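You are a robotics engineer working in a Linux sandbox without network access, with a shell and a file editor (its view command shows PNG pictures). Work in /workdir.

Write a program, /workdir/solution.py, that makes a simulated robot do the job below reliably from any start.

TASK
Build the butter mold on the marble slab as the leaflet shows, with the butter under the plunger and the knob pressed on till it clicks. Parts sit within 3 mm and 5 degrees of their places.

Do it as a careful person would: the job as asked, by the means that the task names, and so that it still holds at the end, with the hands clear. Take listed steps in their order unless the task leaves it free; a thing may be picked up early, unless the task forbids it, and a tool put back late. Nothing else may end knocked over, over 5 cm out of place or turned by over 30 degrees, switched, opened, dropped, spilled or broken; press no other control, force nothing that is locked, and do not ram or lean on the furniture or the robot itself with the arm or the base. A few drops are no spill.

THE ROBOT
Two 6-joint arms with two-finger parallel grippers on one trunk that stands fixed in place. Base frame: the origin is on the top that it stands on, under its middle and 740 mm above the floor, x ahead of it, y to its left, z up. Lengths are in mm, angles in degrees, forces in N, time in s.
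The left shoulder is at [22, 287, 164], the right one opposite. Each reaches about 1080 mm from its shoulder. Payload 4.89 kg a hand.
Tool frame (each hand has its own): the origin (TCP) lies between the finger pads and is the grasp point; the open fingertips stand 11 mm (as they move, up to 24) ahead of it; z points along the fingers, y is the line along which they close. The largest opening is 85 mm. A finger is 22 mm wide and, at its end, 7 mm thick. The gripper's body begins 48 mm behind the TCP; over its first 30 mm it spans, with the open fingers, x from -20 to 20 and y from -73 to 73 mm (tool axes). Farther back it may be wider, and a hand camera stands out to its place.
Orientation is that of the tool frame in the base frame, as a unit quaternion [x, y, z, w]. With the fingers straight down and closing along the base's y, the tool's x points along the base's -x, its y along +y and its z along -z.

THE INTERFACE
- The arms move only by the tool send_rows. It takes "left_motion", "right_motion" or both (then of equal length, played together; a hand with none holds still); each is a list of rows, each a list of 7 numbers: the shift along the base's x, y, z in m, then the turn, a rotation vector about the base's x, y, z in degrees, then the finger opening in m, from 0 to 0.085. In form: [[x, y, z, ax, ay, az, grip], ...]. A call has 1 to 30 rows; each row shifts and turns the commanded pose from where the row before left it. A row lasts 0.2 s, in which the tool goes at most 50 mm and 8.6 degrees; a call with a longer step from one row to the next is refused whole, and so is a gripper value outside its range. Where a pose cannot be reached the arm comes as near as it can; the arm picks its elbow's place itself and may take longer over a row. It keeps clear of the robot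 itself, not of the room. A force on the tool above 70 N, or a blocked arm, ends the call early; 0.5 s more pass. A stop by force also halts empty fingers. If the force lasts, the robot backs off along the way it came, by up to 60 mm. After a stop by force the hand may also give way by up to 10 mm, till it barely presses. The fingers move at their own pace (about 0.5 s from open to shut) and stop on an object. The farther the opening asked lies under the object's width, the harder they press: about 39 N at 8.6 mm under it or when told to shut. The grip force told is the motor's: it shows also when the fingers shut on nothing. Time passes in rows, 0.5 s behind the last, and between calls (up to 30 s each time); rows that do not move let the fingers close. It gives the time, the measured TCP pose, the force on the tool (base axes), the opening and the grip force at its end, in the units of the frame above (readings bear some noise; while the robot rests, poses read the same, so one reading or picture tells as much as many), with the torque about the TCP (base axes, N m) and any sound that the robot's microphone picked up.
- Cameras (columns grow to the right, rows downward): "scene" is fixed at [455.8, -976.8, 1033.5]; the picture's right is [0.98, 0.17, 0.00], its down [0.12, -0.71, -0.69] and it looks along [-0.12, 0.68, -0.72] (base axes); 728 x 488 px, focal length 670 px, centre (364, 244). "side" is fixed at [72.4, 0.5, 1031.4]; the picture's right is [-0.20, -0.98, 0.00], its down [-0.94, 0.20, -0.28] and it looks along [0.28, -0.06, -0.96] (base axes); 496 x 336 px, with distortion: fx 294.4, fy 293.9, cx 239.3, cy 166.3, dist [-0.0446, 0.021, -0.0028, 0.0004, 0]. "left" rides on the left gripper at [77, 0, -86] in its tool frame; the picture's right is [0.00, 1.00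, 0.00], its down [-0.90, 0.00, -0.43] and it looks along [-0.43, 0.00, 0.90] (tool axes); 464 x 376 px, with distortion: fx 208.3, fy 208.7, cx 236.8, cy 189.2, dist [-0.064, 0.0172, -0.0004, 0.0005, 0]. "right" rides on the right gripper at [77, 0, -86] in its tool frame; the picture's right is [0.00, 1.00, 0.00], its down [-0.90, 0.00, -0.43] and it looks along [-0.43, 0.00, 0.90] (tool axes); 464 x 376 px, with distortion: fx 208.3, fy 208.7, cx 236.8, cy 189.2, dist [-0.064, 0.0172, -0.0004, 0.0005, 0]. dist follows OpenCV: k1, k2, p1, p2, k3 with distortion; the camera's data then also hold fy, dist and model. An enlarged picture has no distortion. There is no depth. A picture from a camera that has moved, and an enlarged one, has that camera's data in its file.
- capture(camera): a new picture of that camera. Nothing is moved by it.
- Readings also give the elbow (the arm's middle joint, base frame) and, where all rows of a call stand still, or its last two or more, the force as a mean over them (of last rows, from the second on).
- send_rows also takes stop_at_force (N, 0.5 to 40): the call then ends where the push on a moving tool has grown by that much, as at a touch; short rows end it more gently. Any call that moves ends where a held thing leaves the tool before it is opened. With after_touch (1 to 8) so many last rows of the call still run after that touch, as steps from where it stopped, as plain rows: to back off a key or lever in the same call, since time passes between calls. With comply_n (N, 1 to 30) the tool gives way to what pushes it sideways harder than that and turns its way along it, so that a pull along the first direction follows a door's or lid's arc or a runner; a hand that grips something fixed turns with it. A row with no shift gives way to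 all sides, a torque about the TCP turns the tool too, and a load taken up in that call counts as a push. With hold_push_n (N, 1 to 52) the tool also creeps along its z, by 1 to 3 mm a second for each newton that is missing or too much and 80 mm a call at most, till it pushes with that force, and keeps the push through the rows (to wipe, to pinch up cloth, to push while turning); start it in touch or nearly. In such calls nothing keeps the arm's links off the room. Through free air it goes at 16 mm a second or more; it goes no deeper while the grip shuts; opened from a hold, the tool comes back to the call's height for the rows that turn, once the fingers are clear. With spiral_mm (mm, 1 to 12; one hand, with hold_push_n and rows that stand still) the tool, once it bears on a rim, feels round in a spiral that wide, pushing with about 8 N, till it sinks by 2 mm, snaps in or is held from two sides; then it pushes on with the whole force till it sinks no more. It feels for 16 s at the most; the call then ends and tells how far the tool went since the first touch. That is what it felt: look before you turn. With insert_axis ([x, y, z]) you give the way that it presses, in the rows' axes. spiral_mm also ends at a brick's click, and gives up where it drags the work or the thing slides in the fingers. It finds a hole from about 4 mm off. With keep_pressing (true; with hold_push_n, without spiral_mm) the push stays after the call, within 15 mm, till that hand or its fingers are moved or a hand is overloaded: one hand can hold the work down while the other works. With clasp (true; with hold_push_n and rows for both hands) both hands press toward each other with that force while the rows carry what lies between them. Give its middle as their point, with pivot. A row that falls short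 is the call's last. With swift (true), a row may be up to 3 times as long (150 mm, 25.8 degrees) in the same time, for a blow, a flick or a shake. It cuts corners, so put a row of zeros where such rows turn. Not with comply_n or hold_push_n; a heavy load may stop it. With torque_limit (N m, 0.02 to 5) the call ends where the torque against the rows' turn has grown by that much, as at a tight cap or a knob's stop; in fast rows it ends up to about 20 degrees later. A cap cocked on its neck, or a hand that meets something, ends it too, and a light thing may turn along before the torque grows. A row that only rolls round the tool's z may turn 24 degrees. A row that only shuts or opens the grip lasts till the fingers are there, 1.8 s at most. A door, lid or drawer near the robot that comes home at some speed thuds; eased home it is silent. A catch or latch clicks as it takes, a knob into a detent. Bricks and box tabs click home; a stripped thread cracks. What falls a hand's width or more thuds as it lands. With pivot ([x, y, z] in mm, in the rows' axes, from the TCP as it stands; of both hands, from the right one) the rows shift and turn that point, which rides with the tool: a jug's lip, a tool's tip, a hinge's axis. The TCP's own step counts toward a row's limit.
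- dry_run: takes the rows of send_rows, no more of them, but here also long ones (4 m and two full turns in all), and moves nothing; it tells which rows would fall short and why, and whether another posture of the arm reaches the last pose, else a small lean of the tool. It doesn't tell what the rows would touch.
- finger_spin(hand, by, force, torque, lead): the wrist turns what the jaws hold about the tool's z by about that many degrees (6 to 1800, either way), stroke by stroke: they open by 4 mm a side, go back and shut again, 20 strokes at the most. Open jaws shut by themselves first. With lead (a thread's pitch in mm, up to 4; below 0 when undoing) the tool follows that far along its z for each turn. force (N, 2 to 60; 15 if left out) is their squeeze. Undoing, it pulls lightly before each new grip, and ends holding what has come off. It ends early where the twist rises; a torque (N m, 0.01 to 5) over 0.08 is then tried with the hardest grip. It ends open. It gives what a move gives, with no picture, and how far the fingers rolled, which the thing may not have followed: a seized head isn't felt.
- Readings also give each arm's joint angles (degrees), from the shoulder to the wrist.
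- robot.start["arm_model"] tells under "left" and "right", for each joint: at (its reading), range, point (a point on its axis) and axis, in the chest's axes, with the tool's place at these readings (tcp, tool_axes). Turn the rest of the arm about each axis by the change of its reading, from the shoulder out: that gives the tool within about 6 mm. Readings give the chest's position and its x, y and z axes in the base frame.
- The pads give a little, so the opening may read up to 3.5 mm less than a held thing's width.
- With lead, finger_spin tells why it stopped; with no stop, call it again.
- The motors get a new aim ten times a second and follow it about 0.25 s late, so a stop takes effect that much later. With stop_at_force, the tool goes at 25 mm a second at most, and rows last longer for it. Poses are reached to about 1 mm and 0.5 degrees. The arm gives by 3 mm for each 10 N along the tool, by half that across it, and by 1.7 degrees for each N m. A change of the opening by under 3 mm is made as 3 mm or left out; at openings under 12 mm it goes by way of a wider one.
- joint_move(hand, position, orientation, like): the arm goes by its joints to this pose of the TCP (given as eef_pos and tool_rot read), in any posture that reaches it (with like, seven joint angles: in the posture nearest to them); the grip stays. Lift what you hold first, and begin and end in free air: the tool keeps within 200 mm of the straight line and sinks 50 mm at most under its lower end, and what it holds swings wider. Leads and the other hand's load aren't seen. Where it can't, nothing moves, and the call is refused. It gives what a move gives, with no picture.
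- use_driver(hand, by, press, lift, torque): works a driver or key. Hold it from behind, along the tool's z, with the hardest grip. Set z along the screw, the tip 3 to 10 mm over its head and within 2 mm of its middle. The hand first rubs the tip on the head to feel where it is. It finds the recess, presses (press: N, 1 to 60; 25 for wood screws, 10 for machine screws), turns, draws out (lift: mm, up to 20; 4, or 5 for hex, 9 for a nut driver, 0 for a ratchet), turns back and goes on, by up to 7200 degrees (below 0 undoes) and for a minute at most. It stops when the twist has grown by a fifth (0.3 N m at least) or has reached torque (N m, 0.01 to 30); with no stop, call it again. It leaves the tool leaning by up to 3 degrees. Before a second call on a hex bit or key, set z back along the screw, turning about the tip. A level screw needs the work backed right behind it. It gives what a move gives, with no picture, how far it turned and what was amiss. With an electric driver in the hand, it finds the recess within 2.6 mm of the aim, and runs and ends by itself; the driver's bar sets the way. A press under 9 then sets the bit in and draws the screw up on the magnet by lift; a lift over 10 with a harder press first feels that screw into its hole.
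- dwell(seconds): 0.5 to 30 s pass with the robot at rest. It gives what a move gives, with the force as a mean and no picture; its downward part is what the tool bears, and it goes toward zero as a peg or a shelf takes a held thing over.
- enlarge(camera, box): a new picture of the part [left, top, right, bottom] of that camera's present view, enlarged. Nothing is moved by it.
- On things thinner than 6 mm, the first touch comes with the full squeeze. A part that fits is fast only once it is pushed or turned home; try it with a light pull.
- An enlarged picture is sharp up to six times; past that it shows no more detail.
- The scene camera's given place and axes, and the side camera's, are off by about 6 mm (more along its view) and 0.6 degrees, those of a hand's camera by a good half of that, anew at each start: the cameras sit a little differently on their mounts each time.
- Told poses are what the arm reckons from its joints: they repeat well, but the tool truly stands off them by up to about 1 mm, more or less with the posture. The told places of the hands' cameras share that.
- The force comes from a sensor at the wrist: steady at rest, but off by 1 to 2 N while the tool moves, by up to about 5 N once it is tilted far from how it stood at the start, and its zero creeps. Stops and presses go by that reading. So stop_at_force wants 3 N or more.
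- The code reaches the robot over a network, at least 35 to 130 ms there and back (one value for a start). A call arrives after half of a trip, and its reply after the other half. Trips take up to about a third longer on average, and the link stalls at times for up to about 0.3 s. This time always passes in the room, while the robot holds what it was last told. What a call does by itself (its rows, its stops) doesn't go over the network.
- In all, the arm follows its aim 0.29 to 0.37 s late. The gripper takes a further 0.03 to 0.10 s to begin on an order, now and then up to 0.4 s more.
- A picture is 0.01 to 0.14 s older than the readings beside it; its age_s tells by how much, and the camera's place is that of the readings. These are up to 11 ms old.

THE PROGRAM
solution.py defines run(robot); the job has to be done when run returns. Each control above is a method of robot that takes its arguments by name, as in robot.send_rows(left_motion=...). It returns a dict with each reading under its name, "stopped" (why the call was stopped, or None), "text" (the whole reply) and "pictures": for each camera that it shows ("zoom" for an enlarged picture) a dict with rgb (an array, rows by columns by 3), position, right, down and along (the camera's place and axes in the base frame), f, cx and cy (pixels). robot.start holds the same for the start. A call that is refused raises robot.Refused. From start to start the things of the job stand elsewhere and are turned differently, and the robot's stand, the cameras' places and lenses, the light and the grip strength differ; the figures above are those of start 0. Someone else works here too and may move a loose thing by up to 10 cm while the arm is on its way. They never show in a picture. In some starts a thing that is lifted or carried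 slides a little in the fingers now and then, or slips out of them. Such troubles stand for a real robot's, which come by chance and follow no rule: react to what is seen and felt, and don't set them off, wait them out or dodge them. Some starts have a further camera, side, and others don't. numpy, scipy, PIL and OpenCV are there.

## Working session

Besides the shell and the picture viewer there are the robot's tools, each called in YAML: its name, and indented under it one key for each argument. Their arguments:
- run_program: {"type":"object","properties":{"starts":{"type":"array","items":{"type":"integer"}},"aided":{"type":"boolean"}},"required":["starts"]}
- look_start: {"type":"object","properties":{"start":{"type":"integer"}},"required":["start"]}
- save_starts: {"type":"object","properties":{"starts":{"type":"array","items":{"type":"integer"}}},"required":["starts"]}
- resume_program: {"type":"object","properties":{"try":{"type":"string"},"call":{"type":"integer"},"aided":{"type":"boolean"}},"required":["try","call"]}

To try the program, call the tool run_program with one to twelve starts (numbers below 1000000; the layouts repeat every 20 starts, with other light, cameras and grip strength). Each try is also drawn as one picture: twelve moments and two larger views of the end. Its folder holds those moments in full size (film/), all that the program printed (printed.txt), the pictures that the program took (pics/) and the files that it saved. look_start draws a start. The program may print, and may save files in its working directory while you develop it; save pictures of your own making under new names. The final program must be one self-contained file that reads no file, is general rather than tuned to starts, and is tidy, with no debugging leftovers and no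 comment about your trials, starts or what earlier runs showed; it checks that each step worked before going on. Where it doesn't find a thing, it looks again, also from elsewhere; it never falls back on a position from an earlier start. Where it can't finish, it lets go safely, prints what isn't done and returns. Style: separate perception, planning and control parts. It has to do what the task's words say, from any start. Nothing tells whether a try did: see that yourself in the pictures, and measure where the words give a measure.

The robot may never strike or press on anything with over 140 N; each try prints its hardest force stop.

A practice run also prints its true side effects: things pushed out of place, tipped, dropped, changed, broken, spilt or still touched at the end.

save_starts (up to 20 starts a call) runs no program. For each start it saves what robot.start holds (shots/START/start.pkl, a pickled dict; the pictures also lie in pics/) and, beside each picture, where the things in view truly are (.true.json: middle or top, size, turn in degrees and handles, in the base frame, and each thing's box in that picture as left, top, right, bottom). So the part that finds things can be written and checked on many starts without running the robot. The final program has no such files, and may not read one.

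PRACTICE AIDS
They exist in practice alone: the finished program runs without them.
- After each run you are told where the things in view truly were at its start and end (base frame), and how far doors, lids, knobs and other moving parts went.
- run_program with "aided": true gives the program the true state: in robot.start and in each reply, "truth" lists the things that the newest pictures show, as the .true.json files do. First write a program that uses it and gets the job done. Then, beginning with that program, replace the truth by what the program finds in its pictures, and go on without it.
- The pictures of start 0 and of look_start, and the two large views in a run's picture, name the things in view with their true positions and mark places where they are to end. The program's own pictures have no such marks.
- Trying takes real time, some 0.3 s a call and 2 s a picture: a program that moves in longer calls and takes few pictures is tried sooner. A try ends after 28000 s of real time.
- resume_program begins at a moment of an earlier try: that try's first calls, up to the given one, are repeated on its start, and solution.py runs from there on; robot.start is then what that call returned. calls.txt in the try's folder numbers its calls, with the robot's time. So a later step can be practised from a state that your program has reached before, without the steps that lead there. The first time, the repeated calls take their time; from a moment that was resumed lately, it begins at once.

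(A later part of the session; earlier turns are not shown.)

```bash
cd /workdir; cat src/20_perception.py
```

```text
# ======================================================================================
# Perception
# ======================================================================================

# Each material's brightness range, and its redness and yellowness at the brightness levels.
LEVELS = (12, 35, 80, 140, 210)
MATERIALS = {
    "light": ((18, 255), (0.24, 0.23, 0.18, 0.14, 0.08), (0.39, 0.39, 0.30, 0.24, 0.18)),
    "dark": ((0, 140), (0.50, 0.43, 0.36, 0.28, 0.25), (0.42, 0.39, 0.23, 0.17, 0.15)),
    "butter": ((30, 255), (0.18, 0.17, 0.15, 0.11, 0.05), (0.60, 0.60, 0.59, 0.55, 0.40)),
    "white": ((95, 255), (0.09, 0.09, 0.05, 0.02, 0.00), (0.13, 0.13, 0.06, 0.02, 0.00)),
    "green": ((0, 150), (-0.11, -0.15, -0.17, -0.18, -0.18), (0.19, 0.13, 0.07, 0.05, 0.05)),
    "table": ((0, 120), (0.21, 0.19, 0.14, 0.12, 0.12), (0.18, 0.16, 0.09, 0.08, 0.08)),
    "grey": ((0, 95), (0.05, 0.05, 0.05, 0.05, 0.05), (0.05, 0.05, 0.05, 0.05, 0.05)),
}
# How far a fit may move a pose: shifts along and turns about x, y and z.
FREE = np.array([20, 20, 20, 20, 20, 20.0])
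GROUNDED = np.array([20, 20, 0.6, 20, 20, 20])
LEVEL = np.array([20, 20, 0.01, 0.01, 0.01, 20])
SNUG = np.array([0.2, 0.2, 0.2, 0.2, 0.2, 0.2])
FIXED = np.full(6, 0.001)
ARM_ERROR = np.array([0.5, 0.5, 0.5, 0.1, 0.1, 0.1])
MOUNT_ERROR = np.array([3, 3, 6, 0.3, 0.3, 0.3])
COARSE, FINE = (9, 7, 5, 3.5, 2.5, 1.5, 1), (3.5, 2.5, 1.5, 1, 0.7)


def materials_of(rgb):
    """For each material, the pixels that look most like it."""
    red, green, blue = np.log(rgb + 6).transpose(2, 0, 1)
    misfits = []
    for (darkest, brightest), redness, yellowness in MATERIALS.values():
        a = red - green - np.interp(rgb[..., 1], LEVELS, redness)
        b = green - blue - np.interp(rgb[..., 1], LEVELS, yellowness)
        light = green - green.clip(np.log(darkest + 6), np.log(brightest + 6))
        misfits.append(a * a - 1.3 * a * b + b * b + 0.1 * light * light)
    best = np.argmin(misfits, axis=0)
    return {name: best == index for index, name in enumerate(MATERIALS)}


def white_balance(rgb):
    """The gains that make the brightest things, the slab and the leaflet, a light grey."""
    pixels = rgb.reshape(-1, 3)[rgb.max(2).ravel() < 252]
    return 200 / np.median(pixels[pixels.min(1) >= np.percentile(pixels.min(1), 96)], axis=0)


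class View:
    """A hand camera's picture, with the camera's pose and the robot's parts that block it."""

    def __init__(self, picture, gains, mount, screens):
        axes = np.array([picture["right"], picture["down"], picture["along"]]).T
        self.mounted = pose(Rotation.from_matrix(axes).as_matrix(), picture["position"]) @ mount
        self.pose, self.screens = self.mounted, screens
        self.focal, self.middle = picture["f"], np.array([picture["cx"], picture["cy"]]) - 0.5
        self.rgb = cv2.GaussianBlur((picture["rgb"] * gains).astype(np.float32), (0, 0), 0.8)
        self.size = np.array(self.rgb.shape[1::-1])
        self.masks = materials_of(self.rgb)

    @property
    def eye(self):
        return self.pose[:3, 3]

    def project(self, points):
        local = apply(inverse(self.pose), points)
        return self.middle + self.focal * local[..., :2] / np.maximum(local[..., 2:], 1)

    def scale(self, point):
        """Pixels per millimetre at the point."""
        return self.focal / max(apply(inverse(self.pose), point)[2], 30)

    def rays(self, pixels):
        """The pixels' directions in the camera's frame."""
        flat = (np.asarray(pixels) - self.middle) / self.focal
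        return np.concatenate([flat, np.ones_like(flat[..., :1])], -1)

    def onto_level(self, pixels, height):
        rays = self.rays(pixels) @ self.pose[:3, :3].T
        return self.eye + rays * (height - self.eye[2]) / np.minimum(rays[..., 2:], -1e-3)

    def shows(self, points, others):
        """Which points lie in the picture with no other thing in front of them."""
        pixels = self.project(points)
        shown = np.all((pixels > 3) & (pixels < self.size - 4), axis=1)
        for things, swell in ((self.screens, 1.5), (others, -1.0)):
            for thing in things:
                shown[shown] = ~thing.hides(points[shown], self.eye, swell)
        return shown

    def outlines(self, thing, colour=None):
        """The outline of each of the thing's solids, as far as it lies ahead, in pixels."""
        found = []
        for solid in thing.shape.solids:
            corners = apply(inverse(self.pose) @ thing.pose, solid.corners)
            ahead, behind = corners[corners[:, 2] > 20], corners[corners[:, 2] <= 20][:, None]
            if len(ahead) and colour in (None, solid.colour):
                cuts = ahead + (behind - ahead) * (ahead[:, 2:] - 20) / (ahead - behind)[..., 2:]
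                pixels = self.project(apply(self.pose, np.r_[ahead, cuts.reshape(-1, 3)]))
                found.append(cv2.convexHull(pixels.astype(np.float32))[:, 0])
        return found

    def cover(self, things, colour=None):
        return painted([outline for thing in things for outline in self.outlines(thing, colour)],
                       self.size)


def painted(outlines, size):
    mask = np.zeros(size[::-1], np.uint8)
    for outline in outlines:
        cv2.fillConvexPoly(mask, (outline * 8).round().astype(np.int32), 1, shift=3)
    return mask


def grown(mask, pixels):
    """The mask widened by so many pixels, or narrowed where they are below zero."""
    kernel = cv2.getStructuringElement(cv2.MORPH_ELLIPSE, (2 * int(np.ceil(abs(pixels))) + 1,) * 2)
    return (cv2.dilate if pixels > 0 else cv2.erode)(mask.astype(np.uint8), kernel) > 0


def sampled(image, pixels):
    x, y = pixels.astype(np.float32).transpose(2, 0, 1)
    return cv2.remap(image, x, y, cv2.INTER_LINEAR, borderMode=cv2.BORDER_REPLICATE)


@dataclass
class Matches:
    """Marks of a shape, and for each the plane through the eye in which its edge was seen."""
    marks: np.ndarray
    planes: np.ndarray
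    weights: np.ndarray
    offsets: np.ndarray


def match_edges(thing, view, scenery, reach):
    """Looks across each visible edge of the thing for the nearest strong change of colour."""
    shape, others = thing.shape, [other for other in scenery if other is not thing]
    toward = apply(inverse(thing.pose), view.eye) - shape.marks
    left, right = (toward * shape.left).sum(1) > 0, (toward * shape.right).sum(1) > 0
    keep = (left != right) | (left & shape.sharp & (reach < 6))
    keep[keep] = view.shows(apply(thing.pose, shape.marks[keep]), others)
    keep[keep] = ~thing.hides(apply(thing.pose, shape.marks[keep]), view.eye, -0.25)
    if keep.sum() < 5:
        return None
    marks, on_outline = shape.marks[keep], (left != right)[keep]
    pixels, onward, outward = (view.project(apply(thing.pose, marks + 0.1 * step)) for step in
                               (0, shape.tangents[keep], (shape.left + shape.right)[keep]))
    along = unit(onward - pixels)
    across = along[:, ::-1] * [-1, 1]
    across *= np.where((across * (outward - pixels)).sum(1) < 0, -1, 1)[:, None]

    scale = view.scale(thing.centre)
    span = max(2.0, reach * scale)
    steps = np.arange(-np.ceil(span) - 2, np.ceil(span) + 2.1, 0.5)
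    lines = pixels[:, None] + steps[:, None] * across[:, None]
    colours = sum(sampled(view.rgb, lines + side * along[:, None]) for side in (-1.5, 0, 1.5)) / 3
    own = sampled(view.masks[shape.colour].astype(np.float32), lines)
    change = length(colours[:, 2:] - colours[:, :-2])
    before, peak, after = change[:, 2:-4], change[:, 3:-3], change[:, 4:-2]
    leaving = (own[:, :-8] - own[:, 8:]).clip(0, 1) * on_outline[:, None]
    scores = (np.sqrt(peak) * (peak >= before) * (peak >= after) * (peak > 3)
              * np.exp(-(steps[4:-4] / span) ** 2) * (1 + min(reach, 4) * leaving))
    best = np.arange(len(marks)), scores.argmax(1)
    before, peak, after = before[best], peak[best], after[best]
    offsets = steps[4:-4][best[1]] + 0.25 * (
        (before - after) / np.minimum(before - 2 * peak + after, -1e-6)).clip(-1, 1)
    found = pixels + offsets[:, None] * across
    planes = unit(np.cross(view.rays(found), view.rays(found + along)))
    return Matches(marks, planes, (scores[best] > 0) * np.minimum(peak / 12, 1), offsets / scale)


def fit(freedoms, views, scenery, reaches, mount_freedom=FIXED):
    """Moves the things, each within its freedom, until their edges lie on those in the views.

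    Each view's camera gives a little too. Gives the change of the mount that all views share.
    """
    things = list(freedoms)
    spreads = np.array([*freedoms.values(), *[ARM_ERROR] * len(views), mount_freedom], float)
    moved, columns = np.zeros(spreads.shape), np.arange(spreads.size).reshape(-1, 6)
    for view in views:
        view.pose = view.mounted
    for reach in reaches:
        found = [(index, slot, view, match_edges(thing, view, scenery, reach))
                 for index, thing in enumerate(things)
                 for slot, view in enumerate(views, len(things))]
        for _ in range(3):
            normal, gradient = np.diag(spreads.ravel() ** -2), (moved / spreads ** 2).ravel()
            for index, slot, view, matches in found:
                if matches is not None:
                    errors, weights, by_thing, by_camera = misfit(things[index], view, matches, reach)
                    slopes = np.c_[by_thing, by_camera, by_camera]
                    used = columns[[index, slot, -1]].ravel()
                    normal[np.ix_(used, used)] += (slopes.T * weights) @ slopes
                    gradient[used] += slopes.T @ (weights * errors)
            step = -np.linalg.solve(normal, gradient).reshape(-1, 6)
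            moved += step
            for thing, six in zip(things, step):
                thing.pose = shift(*thing.centre) @ twist(six) @ shift(*-thing.centre) @ thing.pose
            for view, six in zip(views, moved[len(things):]):
                view.pose = view.mounted @ twist(moved[-1] + six)
    return twist(moved[-1])


def misfit(thing, view, matches, reach):
    """Each mark's distance from its plane, its weight, and how thing and camera change it."""
    scale, points = view.scale(thing.centre), apply(thing.pose, matches.marks)
    local, planes = apply(inverse(view.pose), points), matches.planes @ view.pose[:3, :3].T
    errors = (local * matches.planes).sum(1)
    leeway = max(reach / 4, 0.5 / scale)
    return (errors, matches.weights / (1 + (errors / leeway) ** 2) * min(scale / 2, 1) ** 2,
            np.c_[planes, np.radians(np.cross(points - thing.centre, planes))],
            -np.c_[matches.planes, np.radians(np.cross(local, matches.planes))])


def colours_met(thing, view, scenery):
    """For each point inside the thing that the view shows, whether it has the right colour."""
    others, met = [other for other in scenery if other is not thing], []
    for solid in thing.shape.solids:
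        points = apply(thing.pose, solid.inside)
        x, y = view.project(points[view.shows(points, others)]).round().astype(int).T
        met += list(view.masks[solid.colour][y, x])
    return met


def agreement(thing, views, scenery):
    """From 0 to 1, how well the edges and the colours in the views bear the thing's pose out."""
    scores, weights = [0], [20]
    for view in views:
        matches, colours = match_edges(thing, view, scenery, 1.0), colours_met(thing, view, scenery)
        if matches is not None and colours:
            close = abs(matches.offsets) < max(0.7, 1 / view.scale(thing.centre))
            scores.append(np.mean(close & (matches.weights > 0.3)) * np.mean(colours))
            weights.append(4 * len(matches.marks))
    return np.average(scores, weights=weights) * (thing.corners[:, 2].min() > -6)


def gone_from(view, things, scenery):
    """The things of which the view should show much, but whose colour is not there."""
    shown = [(thing, colours_met(thing, view, scenery)) for thing in things]
    return [thing for thing, met in shown if np.mean(met or [1]) < 0.45
            and len(met) > 0.4 * sum(len(solid.inside) for solid in thing.shape.solids)]


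def evidence_for(colour, view, known, wall):
    """Per pixel: 1 for that colour, -1 for the background, 0 where known things are in the way."""
    evidence = np.where(view.masks[colour], 1, -1).astype(np.float32)
    ground = view.onto_level(np.dstack(np.meshgrid(*map(np.arange, view.size))), 20)
    evidence[(ground[..., 0] > wall) | (ground[..., 0] < -80) | (abs(ground[..., 1]) > 600)] = -1
    explained = view.cover(known, colour) | view.cover(view.screens)
    explained |= view.cover([thing for thing in known if thing.shape is LEAFLET])
    evidence[grown(explained, 3 * view.scale(view.onto_level(view.size / 2, 20)))] = 0
    return cv2.GaussianBlur(evidence, (0, 0), 0.8)


def blobs_in(evidence, least_area):
    """The middles of the larger patches of the colour."""
    patches = grown(grown(evidence > 0, -1), 2).astype(np.uint8)
    _, _, stats, middles = cv2.connectedComponentsWithStats(patches)
    areas = stats[1:, cv2.CC_STAT_AREA]
    return [middles[1 + index] for index in np.argsort(-areas)[:6] if areas[index] > least_area]


def slide_outline(thing, view, evidence, reach):
    """Slides the thing's outline over the evidence: the best score, and its middle's pixel then."""
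    scale = view.scale(thing.centre)
    shrink = min(1.0, 26 / (thing.shape.radius * scale))
    outlines = [outline * shrink for outline in view.outlines(thing, thing.shape.colour)]
    if not outlines:
        return 0, view.project(thing.centre)
    rim, slack = max(2, 5 * scale * shrink), int(reach * scale * shrink) + 1
    corner = np.floor(np.concatenate(outlines).min(0) - rim - 1)
    size = (np.concatenate(outlines).max(0) + rim + 3 - corner).astype(int).clip(max=300)
    inside = painted([outline - corner for outline in outlines], size) > 0
    around = grown(inside, rim) & ~inside
    template = inside / max(inside.sum(), 1) - around / max(around.sum(), 1)
    patch = cv2.warpAffine(evidence, np.c_[np.eye(2) * shrink, slack - corner],
                           tuple(map(int, size + 2 * slack)))
    _, score, _, place = cv2.minMaxLoc(cv2.matchTemplate(patch, template.astype(np.float32),
                                                         cv2.TM_CCORR))
    return score / 2, view.project(thing.centre) + (np.array(place) - slack) / shrink


def crossing(views, pixels, height):
    """The point nearest to the pixels' rays; with only one ray, the height decides."""
    matrix, vector = 0.01 * np.outer(UP, UP), 0.01 * height * UP
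    for view, pixel in zip(views, pixels):
        ray = unit(view.pose[:3, :3] @ view.rays(pixel))
        aside = np.eye(3) - np.outer(ray, ray)
        matrix, vector = matrix + aside, vector + aside @ view.eye
    return np.linalg.solve(matrix, vector)


@functools.lru_cache(maxsize=None)
def lying_poses(shape, askew):
    """The ways in which the shape rests, or may lie askew, with its middle over the origin."""
    turns = [turn("z", yaw) @ rest for rest in shape.rests for yaw in range(0, 360, 10)]
    if askew:
        turns = [pose(matrix) for matrix in Rotation.random(3000, 0).as_matrix()]
    same, kept = np.array(shape.symmetries)[:, :3, :3], []
    least = 1 + 2 * np.cos(np.radians(22 if askew else 8))
    for turned in turns:
        if not kept or np.einsum("kij,sij->ks", np.array(kept)[:, :3, :3],
                                 turned[:3, :3] @ same).max() < least:
            kept.append(turned @ shift(*-shape.centre))
    return [raised(turned, -apply(turned, shape.corners)[:, 2].min()) for turned in kept]


def poses_under(shape, view, pixel, support, askew=False):
    """Poses of the shape on a support of that height, with its middle at the pixel."""
    for lying in lying_poses(shape, askew):
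        x, y, _ = view.onto_level(pixel, support + apply(lying, shape.centre)[2])
        yield shift(x, y, support) @ lying


def best_guesses(shape, guesses, views, evidences, count):
    """Slides each guess onto the colour in the views; gives the best ones that differ."""
    tried = []
    for guess in guesses:
        thing = Thing("", shape, guess)
        height = thing.centre[2]
        for reach in (max(15, 0.6 * shape.radius), 6):
            scores, pixels = zip(*(slide_outline(thing, view, evidence, reach)
                                   for view, evidence in zip(views, evidences)))
            thing.pose = shift(*(crossing(views, pixels, height) - thing.centre)) @ thing.pose
        tried.append((np.mean(scores), thing))
    kept = []
    for score, thing in sorted(tried, key=lambda pair: -pair[0]):
        if len(kept) < count and all(distance > 15 or degrees > 24 for distance, degrees in
                                     (thing.deviation(other) for _, other in kept)):
            kept.append((score, thing.pose))
    return kept


def best_fit(thing, guesses, views, scenery, freedom=FREE):
    """Fits the thing from each guess and leaves it at the best; gives that fit's agreement."""
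    def attempt(guess, reaches):
        thing.pose = guess
        fit({thing: freedom}, views, scenery, reaches)
        return agreement(thing, views, scenery), thing.pose

    results = [attempt(guess, COARSE) for guess in guesses]
    score, best = max(results, key=lambda result: result[0])
    if 0.25 < score < 0.75 and freedom is not LEVEL:
        middle = shift(*thing.shape.centre)
        results += [attempt(best @ middle @ turn(axis, lean) @ inverse(middle), COARSE[1:])
                    for axis in "xy" for lean in (-7, 7)]
    return attempt(max(results, key=lambda result: result[0])[1], FINE)[0]


def find_leaflet(views):
    """Finds the leaflet by its foot, a long step from the table to white paper; or None."""
    across = np.linspace(-200, 200, 21)
    paper = [(x, y, 1.7 * x) for x in (4, 10) for y in across]
    table = [(-x, y, 0) for x in (4, 12) for y in across]
    beside = [(x, side * y, 1.7 * x) for x in (4, 8, 12) for y in (218, 230) for side in (1, -1)]
    signs = np.repeat([1, -1], [len(paper), len(table + beside)])
    places = np.array(list(itertools.product(range(300, 720, 4), range(-300, 300, 8), [0])))
    tried = []
    for yaw in range(-24, 25, 3):
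        probes = places[:, None] + apply(turn("z", yaw), paper + table + beside)
        votes = 0
        for view in views:
            evidence = np.where(view.masks["white"], 1, -1) * (1 - view.cover(view.screens))
            votes += sampled(np.pad(evidence, 1).astype(np.float32), view.project(probes) + 1)
        scores = np.sign(votes) @ signs / len(signs)
        tried.append((scores.max(), yaw, places[scores.argmax()]))
    score, yaw, place = max(tried, key=lambda entry: entry[0])
    return Thing("leaflet", LEAFLET, shift(*place) @ turn("z", yaw)) if score > 0.6 else None
```

```bash
cd /workdir; cat src/30_planning.py src/40_control.py
```

```text
# ======================================================================================
# Planning
# ======================================================================================

HANDS = ("right", "left")
OTHER = {"right": "left", "left": "right"}
# The left arm is the mirror image of the right one.
MIRROR = {"right": np.array([1.0, 1.0, 1.0]), "left": np.array([1.0, -1.0, 1.0])}
SHOULDER = np.array([60.0, -420.0, 164.0])
UPPER_ARM, FOREARM, WRIST_SIDE, WRIST_AHEAD, HAND_LENGTH = 425, 392, 134, 100, 242
# Joint ranges, less a reserve and less the postures in which the wrist or the elbow is singular.
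JOINT_RANGE = np.array([[-100, 120], [-85, 105], [15, 161], [-60, 267], [22, 158], [-170, 170]])
LINK_RADII = np.array([75, 60, 60, 50, 55, 38, 40, 40, 40])
WIDE_OPEN = 85.0
SELF_MARGIN = 37
TRAVEL_MARGIN = 14
SLIDE_MARGIN = 12
HOME = {"right": shift(300, -250, 350) @ DOWN, "left": shift(300, 330, 350) @ DOWN}


def joints_for(hand, tools):
    """Inverse kinematics in the arm's usual posture; NaN where a pose is out of reach."""
    x, _, z, tcp = (np.reshape(tools, (-1, 4, 4))[:, :3] * MIRROR[hand][:, None]).transpose(2, 0, 1)
    wrist = tcp - HAND_LENGTH * z - SHOULDER
    with np.errstate(invalid="ignore"):
        pan = np.arctan2(wrist[:, 1], wrist[:, 0]) - np.arcsin(WRIST_SIDE / length(wrist[:, :2]))
        out = np.c_[np.cos(pan), np.sin(pan), 0 * pan]
        side = np.cross(UP, out)
        ahead = unit(np.cross(z, side))
        far, high = ((wrist - WRIST_AHEAD * ahead) * out).sum(1), (wrist - WRIST_AHEAD * ahead) @ UP
        elbow = np.arccos((far ** 2 + high ** 2 - UPPER_ARM ** 2 - FOREARM ** 2)
                          / (2 * UPPER_ARM * FOREARM))
    lift = np.arctan2(far, high) - np.arctan2(FOREARM * np.sin(elbow),
                                              UPPER_ARM + FOREARM * np.cos(elbow))
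    pitch = lift + elbow + np.arctan2(ahead @ UP, (ahead * out).sum(1))
    swing = np.radians(angle(z, side))
    roll = np.arctan2((np.cross(-ahead, x) * z).sum(1), -(ahead * x).sum(1))
    return np.degrees(np.c_[pan, lift, elbow, pitch, swing, roll])


def arm_at(hand, joints):
    """Forward kinematics: the tool poses, and both ends of each link's capsule."""
    pan, lift, elbow, pitch, swing, roll = np.radians(np.reshape(joints, (-1, 6))).T[..., None]
    out = np.c_[np.cos(pan), np.sin(pan), 0 * pan]
    side = np.cross(UP, out)
    upper, fore, ahead = (np.sin(a) * out + np.cos(a) * UP
                          for a in (lift, lift + elbow, lift + elbow - pitch + np.pi / 2))
    z = np.cos(swing) * side - np.sin(swing) * np.cross(ahead, side)
    x = -np.cos(roll) * ahead - np.sin(roll) * np.cross(z, ahead)
    shoulder = SHOULDER + 0 * out
    bend = shoulder + UPPER_ARM * upper + 7 * side
    end = bend + FOREARM * fore
    wrist = end + (WRIST_SIDE - 7) * side + WRIST_AHEAD * ahead
    links = np.array([
        (shoulder - 160 * UP, shoulder - 100 * UP), (shoulder - 100 * UP, shoulder + 20 * UP),
        (shoulder + 38 * side, shoulder + 158 * side),
        (shoulder + 138 * side, shoulder + 138 * side + 400 * upper),
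        (bend + 10 * side, bend + 140 * side), (bend, end), (end - 20 * side, end + 120 * side),
        (wrist - 110 * ahead, wrist + 10 * ahead), (wrist - 20 * z, wrist + 100 * z)])
    x, z, tcp = (vector * MIRROR[hand] for vector in (x, z, wrist + HAND_LENGTH * z))
    tools = np.tile(np.eye(4), (len(x), 1, 1))
    tools[:, :3] = np.stack([x, np.cross(z, x), z, tcp], 2)
    return tools, links.transpose(2, 0, 1, 3) * MIRROR[hand]


def in_range(joints):
    return np.all((joints > JOINT_RANGE[:, 0]) & (joints < JOINT_RANGE[:, 1]), axis=-1)


def carried(tools, points):
    """The points of the tool frame at each of the tool poses."""
    return points @ tools[:, :3, :3].transpose(0, 2, 1) + tools[:, None, :3, 3]


def link_balls(links, which):
    """Balls that fill the chosen links: their centres and radii."""
    parts = np.linspace(0, 1, 9)[:, None]
    centres = links[:, which, None, 0] * (1 - parts) + links[:, which, None, 1] * parts
    return centres.reshape(len(links), -1, 3), np.repeat(LINK_RADII[which], len(parts))


def hand_balls(tools, opening):
    half, tip = opening / 2, fingertip_reach(opening)
    balls = np.array([(0, 0, -120, 42), (0, 0, -90, 42), (82, 0, -99, 20), (55, 0, -108, 16),
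                      (0, 0, -55, 24), (-47, 0, -103, 16)]
                     + [ball for s in (1, -1) for ball in (
                         (0, s * (40 + half / 4), -58, 23), (0, s * (half + 10), tip - 38, 17),
                         (0, s * (half + 6), tip - 11, 12))])
    return carried(tools, balls[:, :3]), balls[:, 3]


def joined(*groups):
    return np.concatenate([g[0] for g in groups], 1), np.concatenate([g[1] for g in groups])


def gap_to_links(balls, links, which):
    """For each posture, the least gap between the balls and the chosen links."""
    start = links[:, None, which, 0]
    axis = links[:, None, which, 1] - start
    offset = balls[0][:, :, None] - start
    along = ((offset * axis).sum(-1) / (axis * axis).sum(-1)).clip(0, 1)
    gaps = length(offset - along[..., None] * axis) - balls[1][:, None] - LINK_RADII[which]
    return gaps.min((1, 2))


def reachable(hand, tools, opening):
    """Which tool poses the arm can take without coming near itself."""
    joints = joints_for(hand, tools)
    good = in_range(joints)
    if good.any():
        tools, links = arm_at(hand, joints[good])
        fist = hand_balls(tools, opening)
        good[good] = np.minimum.reduce([
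            gap_to_links(joined(link_balls(links, [6, 7, 8]), fist), links, [0, 1, 2, 3]),
            gap_to_links(link_balls(links, [5]), links, [0, 1, 2]),
            gap_to_links(fist, links, [5])]) > SELF_MARGIN
    return good


@dataclass
class Stance:
    """A hand's pose and opening, and the thing it holds with that thing's pose in the tool."""
    hand: str
    tool: np.ndarray
    opening: float
    load: Thing = None
    hold: np.ndarray = field(default_factory=lambda: np.eye(4))

    def fingers(self, with_housing=True):
        return Thing("gripper", gripper(round(self.opening), with_housing), self.tool)

    def links(self):
        return arm_at(self.hand, joints_for(self.hand, self.tool))[1]

    def limbs(self, count):
        """The arm's first links as things that hide what lies behind them."""
        things = []
        for (start, end), radius in zip(self.links()[0, :count], LINK_RADII):
            along = Rotation.align_vectors([end - start], [UP])[0].as_matrix()
            things.append(Thing("link", rod(radius, round(length(end - start))), pose(along, start)))
        return things


def screens(stance, other):
    """The parts of the robot that may block the view of the stance's camera."""
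    return [stance.fingers(with_housing=False), other.fingers()] + stance.limbs(6) + other.limbs(9)


class Space:
    """The free space of one arm among the things and beside the other arm."""

    def __init__(self, scene, stance, other, moved=()):
        """The moved things are stand-ins, at other poses, for the things of the same name."""
        self.stance, self.other, self.wall = stance, other, scene.wall
        things = {thing.name: thing for thing in [*scene.things, *moved, other.fingers()]}
        if stance.load is not None:
            del things[stance.load.name]
        self.things = list(things.values())
        self.other_links = other.links()
        self.other_fist = hand_balls(other.tool[None], other.opening)

    def room(self, points, horizon):
        """How far the points are from the table, the wall and the things."""
        distances = [thing.distance(points, horizon) for thing in self.things]
        return np.min(distances + [points[:, 2], self.wall - points[:, 0]], axis=0)

    def fits(self, tools, margin=TRAVEL_MARGIN, with_load=True):
        """Whether the arm can take all these poses, the hand keeping the margin."""
        hand, opening, load = self.stance.hand, self.stance.opening, self.stance.load
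        tools = np.reshape(tools, (-1, 4, 4))
        joints = joints_for(hand, tools)
        if not reachable(hand, tools, opening).all() or np.any(abs(np.diff(joints, axis=0)) > 30):
            return False
        links = arm_at(hand, joints)[1]
        arm, everything = link_balls(links, np.arange(2, 9)), np.arange(9)
        if min(gap_to_links(joined(arm, hand_balls(tools, opening)), self.other_links,
                            everything).min(),
               gap_to_links(self.other_fist, links, everything).min()) < SELF_MARGIN:
            return False
        if np.any(self.room(arm[0].reshape(-1, 3), 80) < np.tile(arm[1], len(tools)) + 18):
            return False
        skins = [(gripper(round(opening)).skin, margin)]
        if load is not None and with_load:
            outside = apply(self.stance.hold, load.shape.skin)
            balls = carried(tools, outside[::5]), np.zeros(len(outside[::5]))
            if min(gap_to_links(balls, links, np.arange(7)).min(),
                   gap_to_links(balls, self.other_links, everything).min()) < 15:
                return False
            skins.append((outside, margin + SLIDE_MARGIN))
        return all(self.room(carried(some, skin).reshape(-1, 3), least + 1).min() >= least
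                   for skin, least in skins for some in np.array_split(tools, len(tools) // 8 + 1))

    def leg(self, start, end):
        """A free way between two poses: straight if it can be, else along the joints."""
        hand = self.stance.hand
        first, last = joints_for(hand, [start, end])
        count = int(max(abs(last - first).max() / 2.5, length(end[:3, 3] - start[:3, 3]) / 15)) + 2
        parts = np.linspace(0, 1, count)[:, None]
        by_joints = arm_at(hand, first + (last - first) * parts)[0]
        straight = by_joints.copy()
        straight[:, :3, 3] = start[:3, 3] + (end[:3, 3] - start[:3, 3]) * parts
        for way in (straight, by_joints):
            if self.fits(way[1:], TRAVEL_MARGIN - 4):
                return way
        return None

    def route(self, goal, start=None):
        """A list of legs to the goal, or None."""
        hand = self.stance.hand
        start = self.stance.tool if start is None else start
        if not self.fits(goal, TRAVEL_MARGIN - 4):
            return None
        detours = [[]]
        for rise in (40, 90, 150):
            top = max(start[2, 3], goal[2, 3]) + rise - 40
            over = [raised(end, max(top - end[2, 3], rise / 2)) for end in (start, goal)]
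            detours += [over[:1], over[1:], over]
        chance = np.random.default_rng(0)
        middle = joints_for(hand, [start, goal]).mean(0)
        nearby = arm_at(hand, middle + chance.normal(size=(60, 6)) * [18, 15, 18, 20, 15, 10])[0]
        detours += [[HOME[hand]], [raised(start, 60), HOME[hand]]] + [[via] for via in nearby]
        detours += [[raised(start, 60), via, raised(goal, 60)] for via in nearby]
        for vias in detours:
            if not all(self.fits(via) for via in vias):
                continue
            stops = [start, *vias, goal]
            legs = list(itertools.takewhile(lambda way: way is not None,
                                            map(self.leg, stops, stops[1:])))
            if len(legs) == len(stops) - 1:
                return legs
        return None

    def way_out(self, tool, direction, least, margin=1.0):
        """The pose at which a straight way along the direction has come into the open, or None."""
        for distance in range(least, least + 120, 15):
            end = shift(*(distance * direction)) @ tool
            if self.fits(end):
                return end if self.fits(line(tool, end), margin, with_load=False) else None
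        return None

    def sees(self, tool, points):
        """The share of the points that nothing hides from the camera at this tool pose."""
        robot = screens(Stance(self.stance.hand, tool, self.stance.opening), self.other)
        return 1 - np.any([thing.hides(points, (tool @ CAMERA)[:3, 3], -0.5)
                           for thing in self.things + robot], axis=0).mean()


def bearing(azimuth, slant):
    """The direction that leans by slant from straight up toward the azimuth."""
    return (turn("z", azimuth) @ turn("y", slant))[:3, 2]


def viewpoints(target, direction, distance):
    """Tool poses whose camera looks at the target from that direction, past the fingers."""
    toward = Rotation.align_vectors([direction], [UP])[0].as_matrix()
    aim = pose(toward, target + distance * direction)
    return np.array([aim @ turn("z", roll) @ DOWN @ turn("y", dip) @ shift(*-CAMERA[:3, 3])
                     for dip in (8, 0) for roll in range(0, 360, 30)])


def plan_view(space, target, options, watch=None):
    """A route to the best viewpoint among options of (cost, direction, distance), or None.

    The points to watch should be in plain sight, and a short way for the joints is preferred.
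    """
    stance = space.stance
    watch = target[None] if watch is None else watch
    tools = np.concatenate([viewpoints(target, *option[1:]) for option in options])
    costs = np.repeat([option[0] for option in options], len(tools) // len(options))
    travel = abs(joints_for(stance.hand, tools) - joints_for(stance.hand, stance.tool))
    costs = costs + travel @ [1, 1, 1, 1, 1, 0.5] / 150 + angle(tools[:, :3, 2], -UP) / 60
    usable = np.flatnonzero(in_range(joints_for(stance.hand, tools)))
    usable = usable[reachable(stance.hand, tools[usable], stance.opening)]
    ranked = []
    for index in usable[np.argsort(costs[usable])][:400]:
        if len(ranked) >= 4 and costs[index] > sorted(ranked)[0][0]:
            break
        if space.fits(tools[index]):
            ranked.append((costs[index] + 8 * (1 - space.sees(tools[index], watch)), index))
    for _, index in sorted(ranked)[:6]:
        legs = space.route(tools[index])
        if legs:
            return legs
    return None


@dataclass
class Access:
    """How a hand comes at a part, to take it or to leave it.

    With the fingers at the opening, it moves straight between outside and the tool pose;
    with the part in its fingers, straight between the tool pose and above.
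    """
    tool: np.ndarray
    opening: float
    outside: np.ndarray
    above: np.ndarray


def access(scene, stance, other, part_pose, rise, margin):
    """The access to the stance's load at that pose, or None."""
    part = Thing(stance.load.name, stance.load.shape, part_pose)
    tool = part_pose @ inverse(stance.hold)
    for play in (20, 13, 8):
        opening = min(stance.opening + play, WIDE_OPEN)
        empty = Space(scene, Stance(stance.hand, tool, opening), other, [part])
        if empty.fits(tool, margin):
            ways = (empty.way_out(tool, away, 45, margin) for away in (-tool[:3, 2], UP))
            outside = next((way for way in ways if way is not None), None)
            above = outside is not None and Space(scene, stance, other).way_out(tool, UP, rise, margin)
            if outside is not None and above is not None:
                return Access(tool, opening, outside, above)
    return None


def strain(hand, tools):
    """A cost for each tool pose: it grows with the lean and near the ends of the joints' ranges."""
    joints = joints_for(hand, tools)
    reserve = np.minimum(joints - JOINT_RANGE[:, 0], JOINT_RANGE[:, 1] - joints).min(1)
    cost = angle(tools[:, :3, 2], -UP) / 30 + (20 - reserve).clip(min=0) / 6
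    cost += abs(joints[:, 5]) / 300
    usable = in_range(joints)
    usable[usable] = reachable(hand, tools[usable], 40)
    return np.where(usable, cost, np.inf)


def release_pose(step, seat, hold):
    """Where the part is let go: at its seat, or above it where the fingers do not fit in."""
    if step.shape is not BUTTER:
        return seat
    fingers = apply(seat @ inverse(hold), gripper(48).solids[1].corners)
    return raised(seat, max(0, seat[2, 3] + step.entry + 1.5 - fingers[:, 2].min()))


def plan_placing(scene, stance, other, step):
    """For the part in the hand: the cheapest seat, its cost and its access; or None."""
    seats = np.array([scene.seat(step) @ same for same in step.shape.symmetries])
    costs = strain(stance.hand, seats @ inverse(stance.hold))
    for index in np.argsort(costs)[:min(6, np.isfinite(costs).sum())]:
        way = access(scene, stance, other, release_pose(step, seats[index], stance.hold),
                     round(step.entry) + 20, 0.8)
        if way:
            return seats[index], way
    return None


def plan_pick(scene, stances, parts, step):
    """The cheapest grip with which one hand can both take one of the parts and seat it."""
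    seats = np.array([scene.seat(step) @ same for same in step.shape.symmetries])
    tools = np.array([grip.tool for grip in step.shape.grips])
    options = []
    for hand, part in itertools.product(HANDS, parts):
        taking = strain(hand, part.pose @ tools) + [grip.cost for grip in step.shape.grips]
        for index in np.flatnonzero(np.isfinite(taking)):
            cost = taking[index] + strain(hand, seats @ tools[index]).min()
            cost += length(part.centre - HOME[hand][:3, 3]) / 200
            if np.isfinite(cost):
                options.append((cost, hand, part, step.shape.grips[index]))
    options.sort(key=lambda option: option[0])
    for margin in (3.0, 1.0):
        for _, hand, part, grip in options[:120]:
            stance = Stance(hand, part.pose @ grip.tool, grip.width, part, inverse(grip.tool))
            way = access(scene, stance, stances[OTHER[hand]], part.pose, 30, margin)
            if way and plan_placing(scene, stance, stances[OTHER[hand]], step):
                return stance, way
    return None


# ======================================================================================
# Control
# ======================================================================================

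class Arms:
    """Sends rows to the robot and keeps its latest readings."""

    def __init__(self, robot):
        self.robot = robot
        self.reading = dict(robot.start)
        self.asked = {hand: min(self.gap(hand), WIDE_OPEN) for hand in HANDS}
        self.sounds = []

    def tool(self, hand):
        return pose(Rotation.from_quat(self.reading[f"{hand}_tool_rot"]).as_matrix(),
                    self.reading[f"{hand}_eef_pos"])

    def gap(self, hand):
        return float(np.clip(self.reading[f"{hand}_finger_gap"], 0, WIDE_OPEN))

    def force(self, hand):
        return np.array(self.reading[f"{hand}_contact_force"])

    def send(self, hand, steps, **options):
        """Runs steps of a shift and a turn in base axes; tells whether a stop ended them."""
        rows = [[*map(float, np.r_[step[:3] / 1000, step[3:]]), self.asked[hand] / 1000]
                for step in steps]
        for first in range(0, len(rows), 30):
            reply = self.robot.send_rows(**{f"{hand}_motion": rows[first:first + 30]}, **options)
            self.reading.update(reply)
            self.text = reply["text"]
            self.sounds += [text for text in reply["text"].splitlines() if "click" in text]
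            if reply["stopped"]:
                return True
        return False

    @staticmethod
    def steps_between(tools):
        turns = Rotation.from_matrix(tools[1:, :3, :3] @ tools[:-1, :3, :3].transpose(0, 2, 1))
        return np.c_[np.diff(tools[:, :3, 3], axis=0), turns.as_rotvec(degrees=True)]

    def travel(self, hand, legs, pace=40.0):
        """Follows the legs at the pace (mm a row), pausing so as not to cut their corners."""
        steps = []
        for leg in legs:
            fine = self.steps_between(leg)
            effort = np.maximum(length(fine[:, :3]) / pace, length(fine[:, 3:]) / min(8, pace / 4))
            every = max(1, int(1 / max(effort.max(), 1e-6)))
            stops = leg[np.unique(np.r_[np.arange(0, len(leg), every), len(leg) - 1])]
            steps += [*self.steps_between(stops), np.zeros(6)]
        stopped = self.send(hand, steps + [np.zeros(6)])
        miss = untwist(inverse(legs[-1][-1]) @ self.tool(hand))
        if stopped or length(miss[:3]) > 5 or length(miss[3:]) > 3:
            raise Trouble(f"the {hand} hand did not get where it was sent")

    def glide(self, hand, goal, pace=15.0):
        self.travel(hand, [line(self.tool(hand), goal, pace / 2)], pace)

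    def feel(self, hand, goal, force, pace):
        """Goes straight to the goal unless it meets the force; tells whether it did meet it."""
        steps = self.steps_between(line(self.tool(hand), goal, pace))
        return self.send(hand, steps, stop_at_force=force)

    def settle(self, hand, goal, tolerance=0.25, tries=6):
        """Nudges the tool until its reading is at the goal; small steps stick in the joints."""
        for attempt in range(tries):
            step = self.steps_between(np.array([self.tool(hand), goal]))[0]
            if length(step[:2]) < tolerance and abs(step[2]) < 0.8 and length(step[3:]) < tolerance:
                return
            self.send(hand, [step * (0.7 if attempt else 1.0), np.zeros(6)])

    def set_fingers(self, hand, opening):
        self.asked[hand] = float(np.clip(opening, 0, WIDE_OPEN))
        self.send(hand, [np.zeros(6)] * 2)

    def picture(self, hand, box):
        return self.robot.enlarge(camera=hand, box=[int(round(v)) for v in box])["pictures"]["zoom"]
```

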